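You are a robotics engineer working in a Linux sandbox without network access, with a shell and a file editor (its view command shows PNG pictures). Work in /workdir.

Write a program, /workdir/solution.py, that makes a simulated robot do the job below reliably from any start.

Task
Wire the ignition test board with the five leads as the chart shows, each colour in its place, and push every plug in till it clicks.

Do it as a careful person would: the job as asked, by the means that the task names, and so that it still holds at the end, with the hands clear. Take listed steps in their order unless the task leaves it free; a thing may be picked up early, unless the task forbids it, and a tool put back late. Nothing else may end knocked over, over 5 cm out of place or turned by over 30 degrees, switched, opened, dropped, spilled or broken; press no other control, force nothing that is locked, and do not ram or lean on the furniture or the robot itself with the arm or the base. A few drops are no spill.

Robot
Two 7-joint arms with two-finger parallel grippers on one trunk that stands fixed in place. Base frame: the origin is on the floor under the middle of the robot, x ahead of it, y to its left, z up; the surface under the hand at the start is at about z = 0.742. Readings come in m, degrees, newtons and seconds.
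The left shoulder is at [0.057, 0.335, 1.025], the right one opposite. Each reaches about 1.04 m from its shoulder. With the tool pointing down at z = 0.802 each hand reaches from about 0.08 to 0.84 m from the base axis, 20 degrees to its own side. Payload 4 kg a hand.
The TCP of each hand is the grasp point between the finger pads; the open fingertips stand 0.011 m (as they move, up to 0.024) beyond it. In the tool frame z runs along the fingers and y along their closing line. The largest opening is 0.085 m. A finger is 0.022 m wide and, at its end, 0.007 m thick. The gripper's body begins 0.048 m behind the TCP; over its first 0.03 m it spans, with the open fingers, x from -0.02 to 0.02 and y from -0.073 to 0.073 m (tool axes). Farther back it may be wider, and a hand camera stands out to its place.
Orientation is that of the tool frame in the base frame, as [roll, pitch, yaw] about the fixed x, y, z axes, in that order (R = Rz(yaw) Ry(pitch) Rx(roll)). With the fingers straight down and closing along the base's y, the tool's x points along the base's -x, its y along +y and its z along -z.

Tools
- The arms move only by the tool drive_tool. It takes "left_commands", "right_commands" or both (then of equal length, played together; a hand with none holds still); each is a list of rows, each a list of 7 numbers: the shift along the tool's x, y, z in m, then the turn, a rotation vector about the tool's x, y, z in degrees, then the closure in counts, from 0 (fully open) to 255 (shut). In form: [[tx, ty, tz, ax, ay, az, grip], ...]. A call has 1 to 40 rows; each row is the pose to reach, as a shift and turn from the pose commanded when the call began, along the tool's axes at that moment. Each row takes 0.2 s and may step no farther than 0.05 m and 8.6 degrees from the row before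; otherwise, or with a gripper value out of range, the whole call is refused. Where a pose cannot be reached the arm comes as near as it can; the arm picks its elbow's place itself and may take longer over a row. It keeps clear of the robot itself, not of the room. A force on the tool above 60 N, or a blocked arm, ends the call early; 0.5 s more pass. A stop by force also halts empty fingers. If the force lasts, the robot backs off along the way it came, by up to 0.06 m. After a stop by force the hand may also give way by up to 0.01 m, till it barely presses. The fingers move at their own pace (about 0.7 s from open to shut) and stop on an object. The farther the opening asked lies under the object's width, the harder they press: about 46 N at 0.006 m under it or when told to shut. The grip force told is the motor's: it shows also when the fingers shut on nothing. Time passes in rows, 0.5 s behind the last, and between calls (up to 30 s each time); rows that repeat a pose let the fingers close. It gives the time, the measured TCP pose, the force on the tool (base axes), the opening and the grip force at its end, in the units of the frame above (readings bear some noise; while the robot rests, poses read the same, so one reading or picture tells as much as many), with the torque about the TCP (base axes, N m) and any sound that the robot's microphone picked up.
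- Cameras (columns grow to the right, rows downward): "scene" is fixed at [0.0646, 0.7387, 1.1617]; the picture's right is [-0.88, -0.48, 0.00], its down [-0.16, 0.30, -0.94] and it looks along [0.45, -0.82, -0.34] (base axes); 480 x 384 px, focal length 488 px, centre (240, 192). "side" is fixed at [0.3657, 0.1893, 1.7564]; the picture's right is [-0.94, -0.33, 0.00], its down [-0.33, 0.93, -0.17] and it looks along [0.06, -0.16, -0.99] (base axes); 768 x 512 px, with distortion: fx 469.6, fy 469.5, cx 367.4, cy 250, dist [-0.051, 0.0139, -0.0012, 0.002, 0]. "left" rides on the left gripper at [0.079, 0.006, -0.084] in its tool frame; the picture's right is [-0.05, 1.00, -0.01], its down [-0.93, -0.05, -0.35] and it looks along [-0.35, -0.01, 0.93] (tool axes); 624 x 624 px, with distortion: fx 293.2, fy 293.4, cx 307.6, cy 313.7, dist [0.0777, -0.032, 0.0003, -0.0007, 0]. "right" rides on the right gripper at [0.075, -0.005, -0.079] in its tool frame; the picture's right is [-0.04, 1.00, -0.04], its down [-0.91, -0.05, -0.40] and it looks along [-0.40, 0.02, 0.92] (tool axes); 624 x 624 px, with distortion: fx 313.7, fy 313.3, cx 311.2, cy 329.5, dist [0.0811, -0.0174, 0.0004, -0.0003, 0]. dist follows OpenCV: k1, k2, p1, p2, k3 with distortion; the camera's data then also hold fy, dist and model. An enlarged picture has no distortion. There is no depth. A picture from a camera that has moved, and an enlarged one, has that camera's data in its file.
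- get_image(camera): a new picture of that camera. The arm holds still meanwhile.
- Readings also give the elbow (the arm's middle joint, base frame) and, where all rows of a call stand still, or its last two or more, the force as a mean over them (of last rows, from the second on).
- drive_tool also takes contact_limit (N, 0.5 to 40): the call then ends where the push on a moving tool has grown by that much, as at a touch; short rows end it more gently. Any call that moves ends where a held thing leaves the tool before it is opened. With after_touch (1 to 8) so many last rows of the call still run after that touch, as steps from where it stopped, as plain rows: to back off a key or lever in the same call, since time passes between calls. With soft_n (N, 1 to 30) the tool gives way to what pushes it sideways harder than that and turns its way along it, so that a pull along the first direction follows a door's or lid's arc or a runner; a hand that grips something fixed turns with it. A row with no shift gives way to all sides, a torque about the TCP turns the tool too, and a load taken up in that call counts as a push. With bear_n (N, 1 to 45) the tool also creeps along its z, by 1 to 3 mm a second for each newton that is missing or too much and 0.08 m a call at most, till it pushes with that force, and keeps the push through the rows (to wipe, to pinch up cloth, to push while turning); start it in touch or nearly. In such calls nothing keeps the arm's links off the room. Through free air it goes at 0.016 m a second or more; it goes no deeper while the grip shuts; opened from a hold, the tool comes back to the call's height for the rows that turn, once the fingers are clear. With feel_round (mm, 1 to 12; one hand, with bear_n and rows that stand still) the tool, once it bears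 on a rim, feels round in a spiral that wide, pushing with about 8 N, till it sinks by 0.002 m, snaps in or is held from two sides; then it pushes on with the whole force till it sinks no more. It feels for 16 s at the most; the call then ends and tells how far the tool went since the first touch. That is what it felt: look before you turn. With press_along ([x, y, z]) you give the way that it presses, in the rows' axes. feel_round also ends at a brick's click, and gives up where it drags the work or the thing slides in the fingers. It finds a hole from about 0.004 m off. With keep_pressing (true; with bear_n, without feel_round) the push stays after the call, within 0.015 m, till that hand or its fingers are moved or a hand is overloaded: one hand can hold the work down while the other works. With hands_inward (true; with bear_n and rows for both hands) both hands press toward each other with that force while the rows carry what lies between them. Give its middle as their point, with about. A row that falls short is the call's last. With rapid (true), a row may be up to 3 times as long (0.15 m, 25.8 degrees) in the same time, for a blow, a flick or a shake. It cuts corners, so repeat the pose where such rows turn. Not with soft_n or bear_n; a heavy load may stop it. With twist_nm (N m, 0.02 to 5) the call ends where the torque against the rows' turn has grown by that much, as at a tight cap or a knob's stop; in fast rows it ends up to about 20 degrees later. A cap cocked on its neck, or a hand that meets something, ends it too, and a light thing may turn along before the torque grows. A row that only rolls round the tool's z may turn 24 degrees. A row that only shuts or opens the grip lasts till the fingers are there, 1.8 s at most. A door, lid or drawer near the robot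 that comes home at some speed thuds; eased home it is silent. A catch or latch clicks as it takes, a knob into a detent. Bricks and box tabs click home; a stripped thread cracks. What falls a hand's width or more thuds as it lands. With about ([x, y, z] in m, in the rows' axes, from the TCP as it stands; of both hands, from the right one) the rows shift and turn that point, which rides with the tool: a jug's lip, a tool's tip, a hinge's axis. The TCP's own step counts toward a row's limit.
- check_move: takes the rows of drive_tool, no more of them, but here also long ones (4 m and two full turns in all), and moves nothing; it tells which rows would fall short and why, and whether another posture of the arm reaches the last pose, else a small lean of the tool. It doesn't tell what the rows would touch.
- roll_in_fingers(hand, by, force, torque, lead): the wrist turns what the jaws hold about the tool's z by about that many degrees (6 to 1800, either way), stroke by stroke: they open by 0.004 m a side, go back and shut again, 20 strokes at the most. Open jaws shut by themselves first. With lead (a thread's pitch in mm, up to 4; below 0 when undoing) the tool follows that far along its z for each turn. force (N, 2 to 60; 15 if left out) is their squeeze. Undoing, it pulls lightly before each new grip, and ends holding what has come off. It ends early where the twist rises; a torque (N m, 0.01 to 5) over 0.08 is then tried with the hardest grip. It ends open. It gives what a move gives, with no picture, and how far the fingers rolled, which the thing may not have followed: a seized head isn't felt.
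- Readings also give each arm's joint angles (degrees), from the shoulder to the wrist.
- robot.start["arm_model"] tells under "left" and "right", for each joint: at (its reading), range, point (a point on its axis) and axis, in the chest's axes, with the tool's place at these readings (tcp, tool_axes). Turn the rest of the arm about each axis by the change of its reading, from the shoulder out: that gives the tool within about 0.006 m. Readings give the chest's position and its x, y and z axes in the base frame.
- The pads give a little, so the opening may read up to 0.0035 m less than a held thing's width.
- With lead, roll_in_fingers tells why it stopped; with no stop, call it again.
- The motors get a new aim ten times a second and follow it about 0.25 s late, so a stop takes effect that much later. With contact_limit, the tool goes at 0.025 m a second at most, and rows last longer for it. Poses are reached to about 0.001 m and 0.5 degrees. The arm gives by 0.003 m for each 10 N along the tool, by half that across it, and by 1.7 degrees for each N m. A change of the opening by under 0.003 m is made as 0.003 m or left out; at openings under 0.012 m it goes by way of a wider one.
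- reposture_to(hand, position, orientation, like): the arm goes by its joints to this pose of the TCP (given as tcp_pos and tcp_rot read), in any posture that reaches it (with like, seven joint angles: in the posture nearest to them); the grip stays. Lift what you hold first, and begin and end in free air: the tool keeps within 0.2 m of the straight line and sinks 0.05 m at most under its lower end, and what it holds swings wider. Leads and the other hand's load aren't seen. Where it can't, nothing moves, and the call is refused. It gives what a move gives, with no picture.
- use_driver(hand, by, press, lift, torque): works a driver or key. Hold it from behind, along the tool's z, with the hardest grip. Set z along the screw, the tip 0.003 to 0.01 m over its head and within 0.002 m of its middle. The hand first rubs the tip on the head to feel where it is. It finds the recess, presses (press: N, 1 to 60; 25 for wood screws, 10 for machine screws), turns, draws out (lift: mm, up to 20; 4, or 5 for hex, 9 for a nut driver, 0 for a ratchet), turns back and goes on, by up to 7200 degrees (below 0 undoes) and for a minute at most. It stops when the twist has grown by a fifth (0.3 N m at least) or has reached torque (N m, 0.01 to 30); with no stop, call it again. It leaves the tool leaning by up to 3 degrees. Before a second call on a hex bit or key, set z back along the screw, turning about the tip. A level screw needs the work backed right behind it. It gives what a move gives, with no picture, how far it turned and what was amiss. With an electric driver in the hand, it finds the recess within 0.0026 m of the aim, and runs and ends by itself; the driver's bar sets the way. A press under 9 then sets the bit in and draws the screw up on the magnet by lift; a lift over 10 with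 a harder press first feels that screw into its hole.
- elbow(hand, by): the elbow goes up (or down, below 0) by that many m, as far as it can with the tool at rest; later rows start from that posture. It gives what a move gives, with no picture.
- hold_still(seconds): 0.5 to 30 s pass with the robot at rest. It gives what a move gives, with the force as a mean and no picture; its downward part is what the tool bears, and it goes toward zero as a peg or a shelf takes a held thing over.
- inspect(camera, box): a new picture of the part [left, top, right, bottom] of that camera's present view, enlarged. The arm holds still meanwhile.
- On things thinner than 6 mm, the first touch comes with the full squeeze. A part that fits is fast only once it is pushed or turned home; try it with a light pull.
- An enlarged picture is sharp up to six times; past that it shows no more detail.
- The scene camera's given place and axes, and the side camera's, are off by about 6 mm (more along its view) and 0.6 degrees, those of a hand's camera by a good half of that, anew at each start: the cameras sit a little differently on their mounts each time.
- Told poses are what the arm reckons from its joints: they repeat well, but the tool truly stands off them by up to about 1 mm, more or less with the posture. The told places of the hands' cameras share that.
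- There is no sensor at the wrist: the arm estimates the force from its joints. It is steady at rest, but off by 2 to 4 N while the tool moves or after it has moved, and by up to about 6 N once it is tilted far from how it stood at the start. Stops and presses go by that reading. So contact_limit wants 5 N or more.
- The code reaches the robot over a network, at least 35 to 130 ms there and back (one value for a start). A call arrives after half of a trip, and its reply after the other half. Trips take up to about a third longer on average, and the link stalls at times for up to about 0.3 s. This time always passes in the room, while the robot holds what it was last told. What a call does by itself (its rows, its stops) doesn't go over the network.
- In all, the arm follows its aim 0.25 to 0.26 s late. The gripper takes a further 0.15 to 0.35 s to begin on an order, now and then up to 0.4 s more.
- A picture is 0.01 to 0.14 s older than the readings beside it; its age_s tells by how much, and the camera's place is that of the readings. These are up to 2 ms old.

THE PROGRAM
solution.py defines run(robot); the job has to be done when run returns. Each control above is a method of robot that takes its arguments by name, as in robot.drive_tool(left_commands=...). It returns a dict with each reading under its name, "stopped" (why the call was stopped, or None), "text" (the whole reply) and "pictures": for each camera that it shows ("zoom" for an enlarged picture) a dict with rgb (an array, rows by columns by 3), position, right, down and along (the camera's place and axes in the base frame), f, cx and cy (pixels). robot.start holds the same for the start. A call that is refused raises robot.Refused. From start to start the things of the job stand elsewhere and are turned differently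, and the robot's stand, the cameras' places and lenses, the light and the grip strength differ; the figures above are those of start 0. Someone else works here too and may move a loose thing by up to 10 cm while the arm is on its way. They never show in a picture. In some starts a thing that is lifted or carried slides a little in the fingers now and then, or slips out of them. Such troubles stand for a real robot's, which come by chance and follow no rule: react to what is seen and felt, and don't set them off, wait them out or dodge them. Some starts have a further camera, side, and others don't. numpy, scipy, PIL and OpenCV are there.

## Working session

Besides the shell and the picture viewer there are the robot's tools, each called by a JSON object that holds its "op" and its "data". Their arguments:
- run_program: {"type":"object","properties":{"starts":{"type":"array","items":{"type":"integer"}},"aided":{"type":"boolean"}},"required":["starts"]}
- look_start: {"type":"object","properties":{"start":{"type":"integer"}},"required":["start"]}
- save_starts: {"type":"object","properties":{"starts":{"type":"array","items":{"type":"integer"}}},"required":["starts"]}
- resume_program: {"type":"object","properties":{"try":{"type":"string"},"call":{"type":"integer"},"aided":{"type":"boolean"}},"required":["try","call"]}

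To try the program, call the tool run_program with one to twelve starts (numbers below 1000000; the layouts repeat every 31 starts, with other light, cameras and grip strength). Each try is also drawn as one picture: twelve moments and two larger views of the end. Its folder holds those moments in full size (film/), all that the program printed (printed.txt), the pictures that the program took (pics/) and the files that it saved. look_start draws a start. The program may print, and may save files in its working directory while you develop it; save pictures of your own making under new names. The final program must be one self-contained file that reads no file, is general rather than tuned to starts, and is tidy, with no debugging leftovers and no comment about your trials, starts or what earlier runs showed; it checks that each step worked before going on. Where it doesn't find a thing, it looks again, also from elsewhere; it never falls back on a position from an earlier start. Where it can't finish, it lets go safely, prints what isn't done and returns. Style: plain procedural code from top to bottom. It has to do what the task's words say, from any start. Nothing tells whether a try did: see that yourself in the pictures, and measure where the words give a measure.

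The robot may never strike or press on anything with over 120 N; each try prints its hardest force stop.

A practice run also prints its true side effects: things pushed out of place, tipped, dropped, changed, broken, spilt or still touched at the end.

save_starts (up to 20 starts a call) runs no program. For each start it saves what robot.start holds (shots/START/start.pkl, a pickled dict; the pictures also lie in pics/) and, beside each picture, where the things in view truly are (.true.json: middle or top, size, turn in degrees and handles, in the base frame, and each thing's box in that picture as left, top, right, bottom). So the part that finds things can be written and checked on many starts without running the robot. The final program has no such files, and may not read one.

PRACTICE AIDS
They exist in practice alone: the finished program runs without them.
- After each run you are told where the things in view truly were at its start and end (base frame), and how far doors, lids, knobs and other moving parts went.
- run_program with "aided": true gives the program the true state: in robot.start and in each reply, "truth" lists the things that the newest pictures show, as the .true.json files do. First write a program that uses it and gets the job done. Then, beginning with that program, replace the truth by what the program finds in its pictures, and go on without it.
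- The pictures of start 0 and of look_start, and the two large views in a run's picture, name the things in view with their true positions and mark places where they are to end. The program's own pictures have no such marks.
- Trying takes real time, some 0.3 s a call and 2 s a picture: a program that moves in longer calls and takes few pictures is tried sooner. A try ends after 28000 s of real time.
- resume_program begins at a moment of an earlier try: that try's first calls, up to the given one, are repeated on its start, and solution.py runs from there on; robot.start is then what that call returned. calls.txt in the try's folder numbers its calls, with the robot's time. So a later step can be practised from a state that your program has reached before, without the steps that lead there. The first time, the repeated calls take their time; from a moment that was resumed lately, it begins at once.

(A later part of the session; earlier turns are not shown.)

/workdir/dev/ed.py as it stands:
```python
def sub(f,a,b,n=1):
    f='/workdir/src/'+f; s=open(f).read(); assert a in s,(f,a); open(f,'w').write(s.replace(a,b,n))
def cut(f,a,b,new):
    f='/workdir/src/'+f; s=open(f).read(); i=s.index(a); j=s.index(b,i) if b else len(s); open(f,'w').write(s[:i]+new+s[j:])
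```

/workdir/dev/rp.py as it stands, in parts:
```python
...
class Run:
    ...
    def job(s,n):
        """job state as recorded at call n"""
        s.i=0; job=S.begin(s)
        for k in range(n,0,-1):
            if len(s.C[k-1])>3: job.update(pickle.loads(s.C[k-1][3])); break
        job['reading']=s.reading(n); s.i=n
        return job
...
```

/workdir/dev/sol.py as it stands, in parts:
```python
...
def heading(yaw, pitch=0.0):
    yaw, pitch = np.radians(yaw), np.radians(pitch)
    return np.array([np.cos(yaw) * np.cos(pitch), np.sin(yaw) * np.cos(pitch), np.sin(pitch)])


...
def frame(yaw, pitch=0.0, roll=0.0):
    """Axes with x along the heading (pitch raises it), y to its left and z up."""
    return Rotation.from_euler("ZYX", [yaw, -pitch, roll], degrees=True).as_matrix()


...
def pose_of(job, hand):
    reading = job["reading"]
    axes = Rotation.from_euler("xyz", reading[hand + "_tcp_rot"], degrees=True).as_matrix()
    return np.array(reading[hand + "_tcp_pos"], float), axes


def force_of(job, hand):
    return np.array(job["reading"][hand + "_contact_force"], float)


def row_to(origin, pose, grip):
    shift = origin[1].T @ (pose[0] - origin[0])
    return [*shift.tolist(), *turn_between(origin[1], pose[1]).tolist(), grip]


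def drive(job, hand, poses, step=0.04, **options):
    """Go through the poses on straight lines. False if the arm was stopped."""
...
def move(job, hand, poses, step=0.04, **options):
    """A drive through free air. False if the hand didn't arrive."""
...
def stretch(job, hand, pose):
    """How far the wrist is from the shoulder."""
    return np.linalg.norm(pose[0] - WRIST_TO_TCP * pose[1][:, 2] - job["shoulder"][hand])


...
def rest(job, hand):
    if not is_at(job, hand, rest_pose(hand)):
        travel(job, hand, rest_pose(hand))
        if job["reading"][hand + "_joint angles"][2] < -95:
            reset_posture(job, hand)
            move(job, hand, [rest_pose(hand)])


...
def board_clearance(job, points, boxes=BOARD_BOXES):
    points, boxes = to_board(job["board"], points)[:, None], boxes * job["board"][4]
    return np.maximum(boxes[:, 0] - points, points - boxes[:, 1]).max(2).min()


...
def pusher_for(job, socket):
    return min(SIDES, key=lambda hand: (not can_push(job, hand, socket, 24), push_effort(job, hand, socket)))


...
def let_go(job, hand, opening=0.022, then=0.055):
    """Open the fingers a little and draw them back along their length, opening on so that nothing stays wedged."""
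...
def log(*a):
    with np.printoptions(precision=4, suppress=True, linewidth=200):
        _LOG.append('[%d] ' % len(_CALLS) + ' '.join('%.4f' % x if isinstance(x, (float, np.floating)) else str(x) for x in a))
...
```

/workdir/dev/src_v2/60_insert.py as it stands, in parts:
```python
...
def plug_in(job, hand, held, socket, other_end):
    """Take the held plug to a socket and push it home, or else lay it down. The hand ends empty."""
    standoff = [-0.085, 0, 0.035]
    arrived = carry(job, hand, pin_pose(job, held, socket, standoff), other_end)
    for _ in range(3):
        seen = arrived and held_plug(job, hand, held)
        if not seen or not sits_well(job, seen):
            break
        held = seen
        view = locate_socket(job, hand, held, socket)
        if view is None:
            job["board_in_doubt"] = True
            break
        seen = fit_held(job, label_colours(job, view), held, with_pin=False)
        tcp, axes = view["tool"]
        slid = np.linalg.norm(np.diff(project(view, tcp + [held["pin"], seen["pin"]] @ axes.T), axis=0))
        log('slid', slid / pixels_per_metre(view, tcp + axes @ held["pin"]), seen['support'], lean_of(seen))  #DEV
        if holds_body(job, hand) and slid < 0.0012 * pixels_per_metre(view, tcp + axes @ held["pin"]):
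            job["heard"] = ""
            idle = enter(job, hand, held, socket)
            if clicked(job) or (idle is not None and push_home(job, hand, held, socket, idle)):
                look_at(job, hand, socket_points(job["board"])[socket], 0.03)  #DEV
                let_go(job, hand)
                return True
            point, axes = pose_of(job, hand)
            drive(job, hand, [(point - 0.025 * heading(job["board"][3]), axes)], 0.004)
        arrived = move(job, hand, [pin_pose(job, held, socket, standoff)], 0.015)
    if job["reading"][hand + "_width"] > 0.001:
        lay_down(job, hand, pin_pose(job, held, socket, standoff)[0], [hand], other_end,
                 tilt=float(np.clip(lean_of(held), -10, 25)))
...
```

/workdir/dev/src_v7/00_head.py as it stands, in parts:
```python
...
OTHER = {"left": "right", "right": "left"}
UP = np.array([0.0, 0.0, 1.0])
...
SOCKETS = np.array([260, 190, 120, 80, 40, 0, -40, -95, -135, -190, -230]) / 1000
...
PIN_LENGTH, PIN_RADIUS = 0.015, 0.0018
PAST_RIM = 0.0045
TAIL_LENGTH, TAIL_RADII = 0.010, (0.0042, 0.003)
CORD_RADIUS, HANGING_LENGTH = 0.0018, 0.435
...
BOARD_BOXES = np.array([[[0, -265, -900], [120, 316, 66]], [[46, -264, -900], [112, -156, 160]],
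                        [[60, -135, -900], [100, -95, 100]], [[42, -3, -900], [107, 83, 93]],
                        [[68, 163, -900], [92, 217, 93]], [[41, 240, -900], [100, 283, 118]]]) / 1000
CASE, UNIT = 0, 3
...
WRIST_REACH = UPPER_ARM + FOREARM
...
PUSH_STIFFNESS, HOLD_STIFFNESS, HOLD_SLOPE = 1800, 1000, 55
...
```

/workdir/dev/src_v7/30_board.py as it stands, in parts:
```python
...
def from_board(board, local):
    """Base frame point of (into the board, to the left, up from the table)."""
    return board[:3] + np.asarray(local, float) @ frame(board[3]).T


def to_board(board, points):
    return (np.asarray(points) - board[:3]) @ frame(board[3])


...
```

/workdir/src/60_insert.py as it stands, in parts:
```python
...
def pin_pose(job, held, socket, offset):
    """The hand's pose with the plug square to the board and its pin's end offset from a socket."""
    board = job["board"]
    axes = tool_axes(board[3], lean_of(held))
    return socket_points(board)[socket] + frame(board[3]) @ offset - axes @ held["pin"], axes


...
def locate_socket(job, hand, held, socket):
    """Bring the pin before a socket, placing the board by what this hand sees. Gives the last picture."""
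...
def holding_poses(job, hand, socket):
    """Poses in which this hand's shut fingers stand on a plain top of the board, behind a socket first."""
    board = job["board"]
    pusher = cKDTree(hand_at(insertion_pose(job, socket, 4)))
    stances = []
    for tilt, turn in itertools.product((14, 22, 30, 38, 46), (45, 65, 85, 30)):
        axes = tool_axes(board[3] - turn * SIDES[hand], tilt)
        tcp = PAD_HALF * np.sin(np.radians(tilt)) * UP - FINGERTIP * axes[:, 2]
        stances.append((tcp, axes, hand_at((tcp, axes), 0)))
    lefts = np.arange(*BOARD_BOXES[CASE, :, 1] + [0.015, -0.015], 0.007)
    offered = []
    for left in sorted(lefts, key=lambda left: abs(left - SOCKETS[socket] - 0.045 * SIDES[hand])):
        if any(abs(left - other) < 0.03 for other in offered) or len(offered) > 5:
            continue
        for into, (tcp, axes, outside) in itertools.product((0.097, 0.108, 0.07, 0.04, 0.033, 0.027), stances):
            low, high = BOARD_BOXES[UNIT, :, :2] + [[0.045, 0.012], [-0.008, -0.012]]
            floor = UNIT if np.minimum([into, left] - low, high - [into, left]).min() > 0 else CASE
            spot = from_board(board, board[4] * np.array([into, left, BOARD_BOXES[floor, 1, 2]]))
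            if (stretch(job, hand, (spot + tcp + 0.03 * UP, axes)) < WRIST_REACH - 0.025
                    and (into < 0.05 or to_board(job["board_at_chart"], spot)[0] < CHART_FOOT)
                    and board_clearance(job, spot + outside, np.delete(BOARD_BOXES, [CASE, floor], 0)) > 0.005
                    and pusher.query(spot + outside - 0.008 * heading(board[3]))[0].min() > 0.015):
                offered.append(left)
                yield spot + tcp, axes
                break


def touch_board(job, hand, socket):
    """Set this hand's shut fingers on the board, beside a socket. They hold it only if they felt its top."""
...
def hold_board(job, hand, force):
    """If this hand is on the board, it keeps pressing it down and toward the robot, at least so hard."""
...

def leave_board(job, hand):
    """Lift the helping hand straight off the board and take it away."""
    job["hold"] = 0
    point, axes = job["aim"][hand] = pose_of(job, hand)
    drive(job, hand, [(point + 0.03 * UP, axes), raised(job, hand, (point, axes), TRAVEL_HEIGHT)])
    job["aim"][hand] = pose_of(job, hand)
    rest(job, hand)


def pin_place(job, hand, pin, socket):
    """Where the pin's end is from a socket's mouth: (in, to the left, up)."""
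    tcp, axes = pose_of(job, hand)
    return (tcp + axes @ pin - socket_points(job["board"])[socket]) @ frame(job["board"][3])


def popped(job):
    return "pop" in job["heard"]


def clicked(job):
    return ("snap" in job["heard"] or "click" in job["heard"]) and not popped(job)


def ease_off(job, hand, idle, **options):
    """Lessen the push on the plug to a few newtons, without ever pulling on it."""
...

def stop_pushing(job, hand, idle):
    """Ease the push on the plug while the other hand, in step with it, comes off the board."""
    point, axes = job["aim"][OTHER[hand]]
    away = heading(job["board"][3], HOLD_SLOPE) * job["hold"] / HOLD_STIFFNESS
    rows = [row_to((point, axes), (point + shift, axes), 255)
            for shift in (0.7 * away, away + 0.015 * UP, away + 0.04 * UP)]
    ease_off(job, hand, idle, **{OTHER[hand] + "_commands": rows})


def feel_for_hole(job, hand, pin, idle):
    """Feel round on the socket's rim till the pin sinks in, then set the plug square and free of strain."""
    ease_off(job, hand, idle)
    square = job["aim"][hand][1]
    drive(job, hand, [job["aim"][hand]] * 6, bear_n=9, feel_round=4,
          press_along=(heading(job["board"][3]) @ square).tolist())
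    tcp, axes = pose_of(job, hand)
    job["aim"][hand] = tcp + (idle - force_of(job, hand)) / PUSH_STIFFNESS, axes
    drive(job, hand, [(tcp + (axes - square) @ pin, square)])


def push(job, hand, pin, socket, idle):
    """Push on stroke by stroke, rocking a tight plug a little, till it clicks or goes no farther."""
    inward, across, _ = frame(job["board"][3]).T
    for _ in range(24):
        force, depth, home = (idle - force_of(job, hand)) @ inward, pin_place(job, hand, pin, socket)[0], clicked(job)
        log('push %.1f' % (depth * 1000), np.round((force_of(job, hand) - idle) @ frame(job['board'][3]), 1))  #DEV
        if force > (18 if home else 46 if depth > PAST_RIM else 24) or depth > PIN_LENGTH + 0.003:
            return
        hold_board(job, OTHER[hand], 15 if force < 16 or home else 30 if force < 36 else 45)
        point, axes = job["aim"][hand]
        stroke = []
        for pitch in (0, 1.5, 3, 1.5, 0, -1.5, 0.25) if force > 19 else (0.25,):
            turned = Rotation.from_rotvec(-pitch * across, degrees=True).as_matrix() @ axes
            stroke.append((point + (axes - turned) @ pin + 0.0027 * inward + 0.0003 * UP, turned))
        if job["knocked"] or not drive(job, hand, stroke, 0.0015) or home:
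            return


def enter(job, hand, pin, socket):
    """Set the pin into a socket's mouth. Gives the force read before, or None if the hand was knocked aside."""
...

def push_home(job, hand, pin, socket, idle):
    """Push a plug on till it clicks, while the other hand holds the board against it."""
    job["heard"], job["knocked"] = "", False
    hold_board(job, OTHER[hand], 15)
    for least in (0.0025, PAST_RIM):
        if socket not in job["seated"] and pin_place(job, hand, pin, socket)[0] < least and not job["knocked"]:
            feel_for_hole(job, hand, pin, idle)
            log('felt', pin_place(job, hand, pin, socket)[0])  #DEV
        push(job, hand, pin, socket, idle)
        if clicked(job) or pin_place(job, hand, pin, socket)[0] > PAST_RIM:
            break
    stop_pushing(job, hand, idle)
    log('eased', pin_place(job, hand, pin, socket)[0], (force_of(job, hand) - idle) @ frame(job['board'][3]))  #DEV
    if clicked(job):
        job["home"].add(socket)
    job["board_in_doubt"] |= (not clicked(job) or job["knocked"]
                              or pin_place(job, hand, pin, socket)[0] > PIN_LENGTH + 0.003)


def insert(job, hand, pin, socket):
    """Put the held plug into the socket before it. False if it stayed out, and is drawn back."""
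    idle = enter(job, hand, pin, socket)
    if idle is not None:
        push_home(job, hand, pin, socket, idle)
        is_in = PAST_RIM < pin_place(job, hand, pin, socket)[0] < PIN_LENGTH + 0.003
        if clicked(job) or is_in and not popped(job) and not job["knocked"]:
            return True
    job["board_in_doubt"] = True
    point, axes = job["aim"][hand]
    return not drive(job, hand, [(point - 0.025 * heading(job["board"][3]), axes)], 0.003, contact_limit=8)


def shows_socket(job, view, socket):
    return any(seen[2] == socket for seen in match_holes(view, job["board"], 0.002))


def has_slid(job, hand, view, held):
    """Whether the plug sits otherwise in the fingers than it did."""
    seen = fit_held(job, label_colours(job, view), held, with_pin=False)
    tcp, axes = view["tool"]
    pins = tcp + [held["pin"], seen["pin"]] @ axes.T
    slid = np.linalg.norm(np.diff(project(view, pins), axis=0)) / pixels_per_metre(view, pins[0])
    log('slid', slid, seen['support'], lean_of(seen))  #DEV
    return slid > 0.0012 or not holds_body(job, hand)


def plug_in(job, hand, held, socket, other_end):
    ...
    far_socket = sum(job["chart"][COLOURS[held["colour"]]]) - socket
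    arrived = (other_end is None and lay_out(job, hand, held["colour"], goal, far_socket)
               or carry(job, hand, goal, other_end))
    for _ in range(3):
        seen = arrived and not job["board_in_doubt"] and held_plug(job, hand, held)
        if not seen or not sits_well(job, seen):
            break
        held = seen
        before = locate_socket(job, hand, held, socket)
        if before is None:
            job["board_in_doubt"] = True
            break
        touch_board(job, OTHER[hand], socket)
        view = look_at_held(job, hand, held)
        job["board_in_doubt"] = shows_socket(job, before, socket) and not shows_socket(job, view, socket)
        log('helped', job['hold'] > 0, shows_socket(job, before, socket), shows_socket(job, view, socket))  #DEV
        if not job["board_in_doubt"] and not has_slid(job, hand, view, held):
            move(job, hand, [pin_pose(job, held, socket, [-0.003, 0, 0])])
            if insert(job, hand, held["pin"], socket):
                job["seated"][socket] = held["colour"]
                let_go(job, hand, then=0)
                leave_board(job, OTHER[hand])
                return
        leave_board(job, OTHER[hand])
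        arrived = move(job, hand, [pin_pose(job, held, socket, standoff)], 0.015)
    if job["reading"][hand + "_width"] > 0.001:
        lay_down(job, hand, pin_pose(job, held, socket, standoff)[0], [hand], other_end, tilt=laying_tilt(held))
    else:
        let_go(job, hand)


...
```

View /workdir/v/a.png

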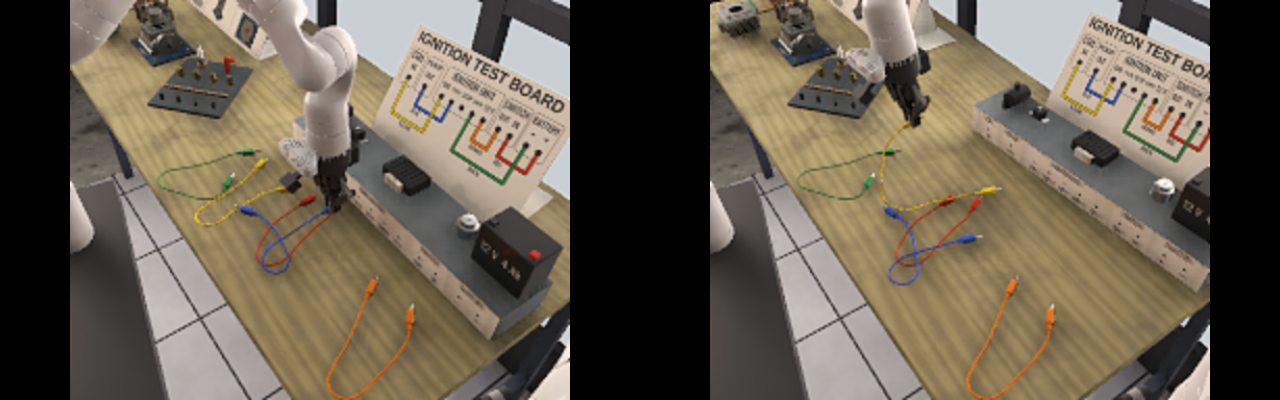

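```bash
cd /workdir && cat dev/ed.py; grep -n "board_at_chart\|CHART_FOOT\|UNIT\|CASE\|shows_socket\|\"hold\"" src/*.py; cat src/30_board.py
```

```text
def sub(f,a,b,n=1):
    f='/workdir/src/'+f; s=open(f).read(); assert a in s,(f,a); open(f,'w').write(s.replace(a,b,n))
def cut(f,a,b,new):
    f='/workdir/src/'+f; s=open(f).read(); i=s.index(a); j=s.index(b,i) if b else len(s); open(f,'w').write(s[:i]+new+s[j:])
src/00_head.py:35:CASE, UNIT = 0, 3
src/00_head.py:36:CHART_FOOT = 0.14
src/30_board.py:205:    board = job["board_at_chart"] = job["board"]
src/40_leads.py:71:    return ((local < BOARD_BOXES[CASE, 0, :2]) | (local > BOARD_BOXES[CASE, 1, :2])).any(-1)
src/60_insert.py:53:    lefts = np.arange(*BOARD_BOXES[CASE, :, 1] + [0.015, -0.015], 0.007)
src/60_insert.py:59:            low, high = BOARD_BOXES[UNIT, :, :2] + [[0.045, 0.012], [-0.008, -0.012]]
src/60_insert.py:60:            floor = UNIT if np.minimum([into, left] - low, high - [into, left]).min() > 0 else CASE
src/60_insert.py:63:                    and (into < 0.05 or to_board(job["board_at_chart"], spot)[0] < CHART_FOOT)
src/60_insert.py:64:                    and board_clearance(job, spot + outside, np.delete(BOARD_BOXES, [CASE, floor], 0)) > 0.005
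src/60_insert.py:79:                job["hold"] = 1 if stopped or pose_of(job, hand)[0][2] > point[2] - 0.004 else 0
src/60_insert.py:85:    if not 0 < job["hold"] < force:
src/60_insert.py:87:    job["hold"] = force
src/60_insert.py:98:    job["hold"] = 0
src/60_insert.py:131:    away = heading(job["board"][3], HOLD_SLOPE) * job["hold"] / HOLD_STIFFNESS
src/60_insert.py:210:def shows_socket(job, view, socket):
src/60_insert.py:242:        job["board_in_doubt"] = shows_socket(job, before, socket) and not shows_socket(job, view, socket)
src/60_insert.py:243:        log('helped', job['hold'] > 0, shows_socket(job, before, socket), shows_socket(job, view, socket))  #DEV
src/90_main.py:11:           "hold": 0, "knocked": False, "board_in_doubt": False}


# ---------------------------------------------------------------- the board and its chart
# A board is [x, y, z, yaw, size]: the foot of its middle socket, and the way plugs go in.

def from_board(board, local):
    """Base frame point of (into the board, to the left, up from the table)."""
    return board[:3] + np.asarray(local, float) @ frame(board[3]).T


def to_board(board, points):
    return (np.asarray(points) - board[:3]) @ frame(board[3])


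def socket_points(board):
    return from_board(board, board[4] * np.array([[0, along, SOCKET_HEIGHT] for along in SOCKETS]))


def find_holes(view):
    """Pixels of small dark ovals that stand alone on a plain, pale ground."""
    grey = cv2.GaussianBlur(view["rgb"].astype(np.float32).mean(2), (0, 0), 0.7)
    ground = cv2.morphologyEx(grey, cv2.MORPH_CLOSE, np.ones((61, 61), np.uint8))
    count, labels, stats, centres = cv2.connectedComponentsWithStats(
        (grey < 0.55 * ground).astype(np.uint8))
    circle = np.array([heading(a)[:2] for a in range(0, 360, 12)])
    holes = []
    for label in range(1, count):
        x, y, wide, high, area = stats[label]
        if area < 6 or max(wide, high) > 58 or area < 0.5 * wide * high:
            continue
        rows, columns = np.nonzero(labels[y:y + high, x:x + wide] == label)
        spread, axes = np.linalg.eigh(np.cov(columns, rows) + np.eye(2) / 12)
        radii = 2 * np.sqrt(spread)
        if radii[1] > 2.6 * radii[0] or area < 0.8 * np.pi * radii.prod():
            continue
        ring = np.vstack([centres[label] + circle * (radii * k + 2) @ axes.T for k in (1.4, 1.8)])
        around = pick_pixels(grey, ring, 0)
        pale = np.median(around)
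        if np.sort(around)[12 if radii[0] > 6 else 0] < 0.8 * pale or pale < 0.7 * ground[y, x]:
            continue
        patch = np.s_[max(y - 2, 0):y + high + 2, max(x - 2, 0):x + wide + 2]
        weight = np.clip((0.75 - grey[patch] / pale) / 0.35, 0, 1)
        if weight.max() > 0.5:
            row, column = ndimage.center_of_mass(weight)
            holes.append([column + patch[1].start, row + patch[0].start])
    return np.reshape(holes, (-1, 2))


def socket_spots(job, view, height):
    """Where a view may show sockets, if they lie at this height: holes, and the fronts of plugs."""
    spots = on_plane(view, find_holes(view), height * UP, UP)
    if job["seated"]:
        board = job["board"]
        body = disc(0.008 * pixels_per_metre(view, board[:3]))
        thick = cv2.morphologyEx((label_colours(job, view)["labels"] >= 0).astype(np.uint8), cv2.MORPH_OPEN, body)
        middles = on_plane(view, cv2.connectedComponentsWithStats(thick)[3][1:], height * UP, UP)
        spots = np.vstack([spots, middles + BODY_HALF * heading(board[3])])
    return spots[:, :2]


def match_row(spots, height, sizes):
    """The board whose sockets' spacing fits the most of these spots, or None."""
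    tree, best = cKDTree(spots), (0.55 * len(SOCKETS), None)
    for first, second in zip(SOCKETS, SOCKETS[len(SOCKETS) // 2:]):
        steps = (spots[:, None] - spots[None]) / (first - second)
        size = np.linalg.norm(steps, axis=2)
        for i, j in zip(*np.nonzero((size > sizes[0]) & (size < sizes[1]) & (steps[..., 1] > 0.5 * size))):
            middle = spots[j] - second * steps[i, j]
            miss = tree.query(middle + SOCKETS[:, None] * steps[i, j])[0]
            score = np.clip(1 - (miss / 0.007) ** 2, 0, 1).sum()
            if score > best[0]:
                best = score, np.r_[middle, height - SOCKET_HEIGHT * size[i, j], yaw_of(steps[i, j]) - 90, size[i, j]]
    log('row', len(spots), best)  #DEV
    return best[1]


def match_holes(view, board, within):
    """The (view, pixel, socket) of each hole that lies where the board has a socket."""
    holes = find_holes(view)
    if not len(holes):
        return []
    spots = on_plane(view, holes, board[:3], heading(board[3]))
    miss, nearest = cKDTree(spots).query(socket_points(board))
    return [(view, holes[nearest[k]], k) for k in np.nonzero(miss < within)[0]]


def hole_errors(board, sightings):
    """By how many millimetres each sighting misses its socket."""
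    points = socket_points(board)
    return np.concatenate([(project(view, points[k]) - pixel) * 1000 / pixels_per_metre(view, points[k])
                           for view, pixel, k in sightings])


def fit_board(board, sightings, spread):
    """The board that fits the sightings; spread is how far each of its numbers may be off."""
    fit = least_squares(lambda change: np.r_[hole_errors(board + change * spread, sightings) / 0.15, change],
                        np.zeros(5), loss="soft_l1", f_scale=3)
    return board + fit.x * spread


def survey(job):
    """Look for the row of sockets from one place after another. Yields (board, views)."""
    height, sizes = ROUGH_TABLE_Z + SOCKET_HEIGHT, (0.75, 1.3)
    if "board" in job:
        height, sizes = socket_points(job["board"])[0, 2], job["board"][4] * np.array([0.97, 1.03])
    for x, y, z, yaw in ((0.38, 0.06, 0.22, 0), (0.46, -0.08, 0.24, 0), (0.46, 0.25, 0.24, 0),
                         (0.40, 0.10, 0.28, -20)):
        for hand, side in SIDES.items():
            rest(job, OTHER[hand])
            job["grip"][hand] = 0
            if travel(job, hand, (np.array([x, y * side, ROUGH_TABLE_Z + z]), tool_axes(yaw * side, 28))):
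                views = [look(job, hand, [left, 190, left + 240, 430]) for left in (0, 192, 384)]
                board = match_row(np.vstack([socket_spots(job, view, height) for view in views]), height, sizes)
                if board is not None:
                    yield board, views


def measure_board(job, board, views):
    """Measure a roughly known board by seeing its sockets from many sides. False if they don't fit."""
    spread = np.array([0.03, 0.03, 0.01, 3, 0.05])
    if "board" in job:
        board, spread[[2, 4]] = np.r_[board[:2], job["table"], board[3], job["board"][4]], 0
    sightings = [seen for view in views for seen in match_holes(view, board, 0.008)]
    for hand in sorted(SIDES, key=lambda hand: is_at(job, hand, rest_pose(hand))):
        rest(job, OTHER[hand])
        job["grip"][hand] = 0
        arrived = False
        for tilt, back, left, height in ((15, 0.12, 0.06, 0.16), (-5, 0.04, 0.12, 0.16), (15, 0.09, 0.19, 0.09)):
            left = 0.015 + left * SIDES[hand]
            pose = within_reach(job, hand, (from_board(board, [-back, left, height]), tool_axes(board[3], tilt)))
            arrived = move(job, hand, [pose]) if arrived else travel(job, hand, pose)
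            views.append(look_at(job, hand, from_board(board, [0, left, SOCKET_HEIGHT]), 0.11))
            sightings += match_holes(views[-1], board, 0.014)
            board = fit_board(board, sightings, spread) if sightings else board
    sightings = [seen for view in views for seen in match_holes(view, board, 0.004) if seen[2] not in job["seated"]]
    if (len({id(view) for view, _, _ in sightings}) < (2 if "board" in job else 4)
            or len({socket for _, _, socket in sightings}) < 0.65 * (len(SOCKETS) - len(job["seated"]))):
        return False
    board = fit_board(board, sightings, spread)
    log('board', board, 'err', hole_errors(board, sightings).std(), len(sightings))  #DEV
    if hole_errors(board, sightings).std() > 1.2:
        return False
    job["board"], job["table"] = board, board[2]
    return True


def find_board(job):
    """Look for the board where it last stood, then all over the table."""
    job["board_in_doubt"] = False
    if "board" in job and measure_board(job, job["board"], []):
        return True
    return any(measure_board(job, board, views) for board, views in survey(job))


def board_stands(job):
    """Whether the cameras, from over the table, still see the free sockets where they were."""
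    board, seen = job["board"], set()
    for hand, side in SIDES.items():
        view = look_at(job, hand, from_board(board, [0, 0.015 + 0.125 * side, SOCKET_HEIGHT]), 0.16)
        seen |= {socket for _, _, socket in match_holes(view, board, 0.007)}
    log('stands', sorted(int(k) for k in seen), len(SOCKETS) - len(job['seated']))  #DEV
    return 2 * len(seen - set(job["seated"])) >= len(SOCKETS) - len(job["seated"])


def chart_dots(view):
    """The chart's row of terminals in a picture, as pixels from the board's left to its right."""
    bright = cv2.GaussianBlur(view["rgb"].max(2).astype(np.float32), (0, 0), 0.7)
    paper = cv2.morphologyEx(bright, cv2.MORPH_CLOSE, np.ones((41, 41), np.uint8))
    dark = cv2.morphologyEx((bright < 0.42 * paper).astype(np.uint8), cv2.MORPH_OPEN, disc(7))
    _, _, stats, dots = cv2.connectedComponentsWithStats(dark)
    wide, high, area = stats[:, 2:].T
    keep = (area > 0.6 * wide * high) & (np.maximum(wide, high) < np.minimum(1.7 * np.minimum(wide, high), 35))
    dots, area = dots[keep], area[keep]
    for i in range(len(dots)):
        for j in np.nonzero(dots[:, 0] > dots[i, 0] + 150)[0]:
            along = (dots[j] - dots[i]) / np.linalg.norm(dots[j] - dots[i])
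            in_row = np.abs((dots - dots[i]) @ [-along[1], along[0]]) < 3
            in_row &= np.abs(np.log(area / np.sqrt(area[i] * area[j]))) < 0.6
            if in_row.sum() == len(SOCKETS):
                return dots[in_row][np.argsort(-dots[in_row, 0])], np.sqrt(area[in_row].mean() / np.pi)
    return None, 0


def chart_ends(view):
    """The two sockets of each colour, from the lines that leave the chart's terminals, or None."""
    dots, size = chart_dots(view)
    if dots is None:
        return None
    along = (dots[0] - dots[-1]) / np.linalg.norm(dots[0] - dots[-1])
    below = np.array([along[1], -along[0]])
    patch = np.array([a * along + b * below for a in np.linspace(-1.6, 1.6, 25) for b in (1.8, 2.3, 2.8)])
    ends = {colour: [] for colour in COLOURS}
    for socket, dot in enumerate(dots):
        rgb = np.stack([pick_pixels(view["rgb"][..., k], dot + size * patch, 0) for k in range(3)], -1)
        paper = np.median(rgb[np.argsort(rgb.min(1))[-20:]], axis=0) + 1
        hue, saturation, value = cv2.cvtColor((rgb / paper).astype(np.float32)[None], cv2.COLOR_RGB2HSV)[0].T
        line = (saturation > 0.45) & (value > 0.35)
        if line.sum() >= 6:
            ends[COLOURS[np.bincount(nearest_colour(hue[line])).argmax()]].append(socket)
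    return ends if all(len(sockets) == 2 for sockets in ends.values()) else None


def read_chart(job):
    """Look for the chart all along the back of the board, first with the nearer hand."""
    board = job["board_at_chart"] = job["board"]
    for back, radius, nearer in ((0.02, 0.25, True), (0.05, 0.32, True), (0.0, 0.22, False)):
        for left in (0.05, 0.17, -0.06, 0.27, -0.15):
            pose = from_board(board, [-back, left, 0.31]), tool_axes(board[3], 40)
            hand = "left" if (pose[0][1] > 0) == (nearer or abs(pose[0][1]) > 0.15) else "right"
            rest(job, OTHER[hand])
            if travel(job, hand, within_reach(job, hand, pose)):
                ends = chart_ends(look_at(job, hand, from_board(board, [0.23, left, 0.16]), radius))
                if ends:
                    return ends
    return None
```

```bash
cd /workdir && python3 - <<'E'
import sys; sys.path.insert(0,'dev')
from ed import *
sub('00_head.py','CASE, UNIT = 0, 3\nCHART_FOOT = 0.14\n','CASE, PARTS = BOARD_BOXES[0], BOARD_BOXES[1:]\n')
sub('00_head.py','PAST_RIM = 0.0045\n','ON_RIM, PAST_RIM, PAST_SEAT = 0.0025, 0.0045, PIN_LENGTH + 0.003\n')
sub('30_board.py','board = job["board_at_chart"] = job["board"]','board = job["board"]')
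sub('40_leads.py','((local < BOARD_BOXES[CASE, 0, :2]) | (local > BOARD_BOXES[CASE, 1, :2]))','((local < CASE[0, :2]) | (local > CASE[1, :2]))')
sub('90_main.py','"hold": 0, ','"hold": 0, "slides": 0, ')
f='60_insert.py'
sub(f,"stand on a plain top of the board, behind a socket first.","stand on the front of the board's top, near a socket first.")
sub(f,"*BOARD_BOXES[CASE, :, 1] +","*CASE[:, 1] +")
cut(f,"        for into, (tcp, axes, outside) in","                    and pusher.query",'''        for into, (tcp, axes, outside) in itertools.product((0.034, 0.027), stances):
            spot = from_board(board, board[4] * np.array([into, left, CASE[1, 2]]))
            if (stretch(job, hand, (spot + tcp + 0.03 * UP, axes)) < WRIST_REACH - 0.025
                    and board_clearance(job, spot + outside, PARTS) > 0.005
''')
cut(f,"def leave_board","def pin_place","")
cut(f,"def stop_pushing","def feel_for_hole",'''def stop_pushing(job, hand, idle):
    """Ease the push on the plug. A hand that holds the board comes off it in step with that."""
    helper = OTHER[hand]
    if not job["hold"]:
        ease_off(job, hand, idle)
        return
    point, axes = job["aim"][helper]
    away = heading(job["board"][3], HOLD_SLOPE) * job["hold"] / HOLD_STIFFNESS
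    rows = [row_to((point, axes), (point + shift, axes), 255)
            for shift in (0.7 * away, away + 0.015 * UP, away + 0.04 * UP)]
    ease_off(job, hand, idle, **{helper + "_commands": rows})
    job["hold"], job["aim"][helper] = 0, pose_of(job, helper)


''')
sub(f,"or depth > PIN_LENGTH + 0.003:","or depth > PAST_SEAT:")
cut(f,"def push_home","def has_slid",'''def push_home(job, hand, pin, socket, idle):
    """Push a plug on till it clicks. Where the board gives way, the other hand comes and holds it."""
    inward = heading(job["board"][3])
    job["heard"], job["knocked"] = "", False
    if job["slides"] > 2 or socket in job["seated"]:
        touch_board(job, OTHER[hand], socket)
    for least in (ON_RIM, PAST_RIM, 0):
        hold_board(job, OTHER[hand], 15)
        if socket not in job["seated"] and pin_place(job, hand, pin, socket)[0] < least and not job["knocked"]:
            feel_for_hole(job, hand, pin, idle)
            log('felt', pin_place(job, hand, pin, socket)[0])  #DEV
        push(job, hand, pin, socket, idle)
        force, depth = (idle - force_of(job, hand)) @ inward, pin_place(job, hand, pin, socket)[0]
        gives_way = depth > PAST_SEAT and force > 8 and not job["hold"]
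        if clicked(job) or job["knocked"] or depth > PAST_RIM and not gives_way:
            break
        if gives_way:
            log('gives way', socket, force, depth)  #DEV
            ease_off(job, hand, idle)
            job["board"][:3] += (depth - PIN_LENGTH / 2) * inward
            job["slides"], job["board_in_doubt"] = job["slides"] + 1, True
            touch_board(job, OTHER[hand], socket)
    stop_pushing(job, hand, idle)
    log('eased', pin_place(job, hand, pin, socket)[0], (force_of(job, hand) - idle) @ frame(job['board'][3]))  #DEV
    if clicked(job):
        job["home"].add(socket)
    job["board_in_doubt"] |= not clicked(job) or job["knocked"] or pin_place(job, hand, pin, socket)[0] > PAST_SEAT


def insert(job, hand, pin, socket):
    """Put the held plug into the socket before it. False if it stayed out, and is drawn back."""
    idle = enter(job, hand, pin, socket)
    if idle is not None:
        push_home(job, hand, pin, socket, idle)
        is_in = PAST_RIM < pin_place(job, hand, pin, socket)[0] < PAST_SEAT
        if clicked(job) or is_in and not popped(job) and not job["knocked"]:
            return True
    job["board_in_doubt"] = True
    point, axes = job["aim"][hand]
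    return not drive(job, hand, [(point - 0.025 * heading(job["board"][3]), axes)], 0.003, contact_limit=8)


''')
cut(f,"        before = locate_socket","        arrived = move(job, hand, [pin_pose(job, held, socket, standoff)], 0.015)",'''        view = locate_socket(job, hand, held, socket)
        if view is None:
            job["board_in_doubt"] = True
            break
        if not has_slid(job, hand, view, held):
            move(job, hand, [pin_pose(job, held, socket, [-0.003, 0, 0])])
            if insert(job, hand, held["pin"], socket):
                job["seated"][socket] = held["colour"]
                let_go(job, hand, then=0)
                rest(job, OTHER[hand])
                return
        rest(job, OTHER[hand])
''')
sub(f,"                touch_board(job, OTHER[hand], socket)\n                push_home","                push_home")
sub(f,"leave_board(job, OTHER[hand])","rest(job, OTHER[hand])")
E
grep -n "leave_board\|shows_socket" src/*.py; ./test.sh t/lim.py; cat > /tmp/hp.py <<'E'
import sys,glob; sys.path.insert(0,'dev')
from rp import *
done=set()
for d in sorted(glob.glob('runs/03[2378]*')+glob.glob('runs/040*')):
    k=int(d.split('start')[1])%31
    if k in done: continue
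    done.add(k); R=Run(d[5:]); job=R.job(100)
    out=[]
    for s in (0,1,2,3,5,6,7,8,9,10):
        h=S.OTHER[S.pusher_for(job,s)]
        p=next(S.holding_poses(job,h,s),None)
        out.append('%s%s'%(h[0],'--' if p is None else np.round(S.to_board(job['board'],p[0]+S.FINGERTIP*p[1][:,2])[1]*1000-S.SOCKETS[s]*1000*job['board'][4]).astype(int)))
    print(k,out)
E
timeout 550 python3 /tmp/hp.py
```

```text
0 ['r-84', 'r-204', 'r-133', 'r-93', 'l94', 'l127', 'l182', 'l82', 'l81', 'l86']
10 ['r-81', 'r-81', 'r-134', 'r-98', 'l99', 'l135', 'l193', 'l79', 'l78', 'l91']
11 ['r-82', 'r-200', 'r-130', 'r-91', 'l92', 'l125', 'l179', 'l80', 'l79', 'l84']
13 ['r-84', 'r-189', 'r-124', 'r-93', 'l87', 'l118', 'l170', 'l76', 'l82', 'l80']
4 ['r-84', 'r-77', 'r-134', 'r-93', 'r-126', 'l128', 'l184', 'l82', 'l81', 'l86']
5 ['r-80', 'r-95', 'r-131', 'r-97', 'r-123', 'l132', 'l190', 'l78', 'l77', 'l89']
6 ['r-84', 'r-189', 'r-124', 'r-93', 'l87', 'l118', 'l170', 'l76', 'l82', 'l80']
9 ['r-83', 'r-187', 'r-122', 'r-92', 'l86', 'l117', 'l168', 'l75', 'l81', 'l85']
12 ['r-84', 'r-189', 'r-123', 'r-93', 'l87', 'l118', 'l169', 'l76', 'l81', 'l86']
14 ['r-85', 'r-206', 'r-135', 'r-94', 'r-120', 'l129', 'l185', 'l83', 'l82', 'l87']Traceback (most recent call last):
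  File "/tmp/hp.py", line 7, in <module>
    done.add(k); R=Run(d[5:]); job=R.job(100)
                                   ~~~~~^^^^^
  File "/workdir/dev/rp.py", line 33, in job
    if len(s.C[k-1])>3: job.update(pickle.loads(s.C[k-1][3])); break
           ~~~^^^^^
IndexError: list index out of range
```

```bash
cd /workdir && cp -r src dev/src_v8
```

```text
(no output)
```

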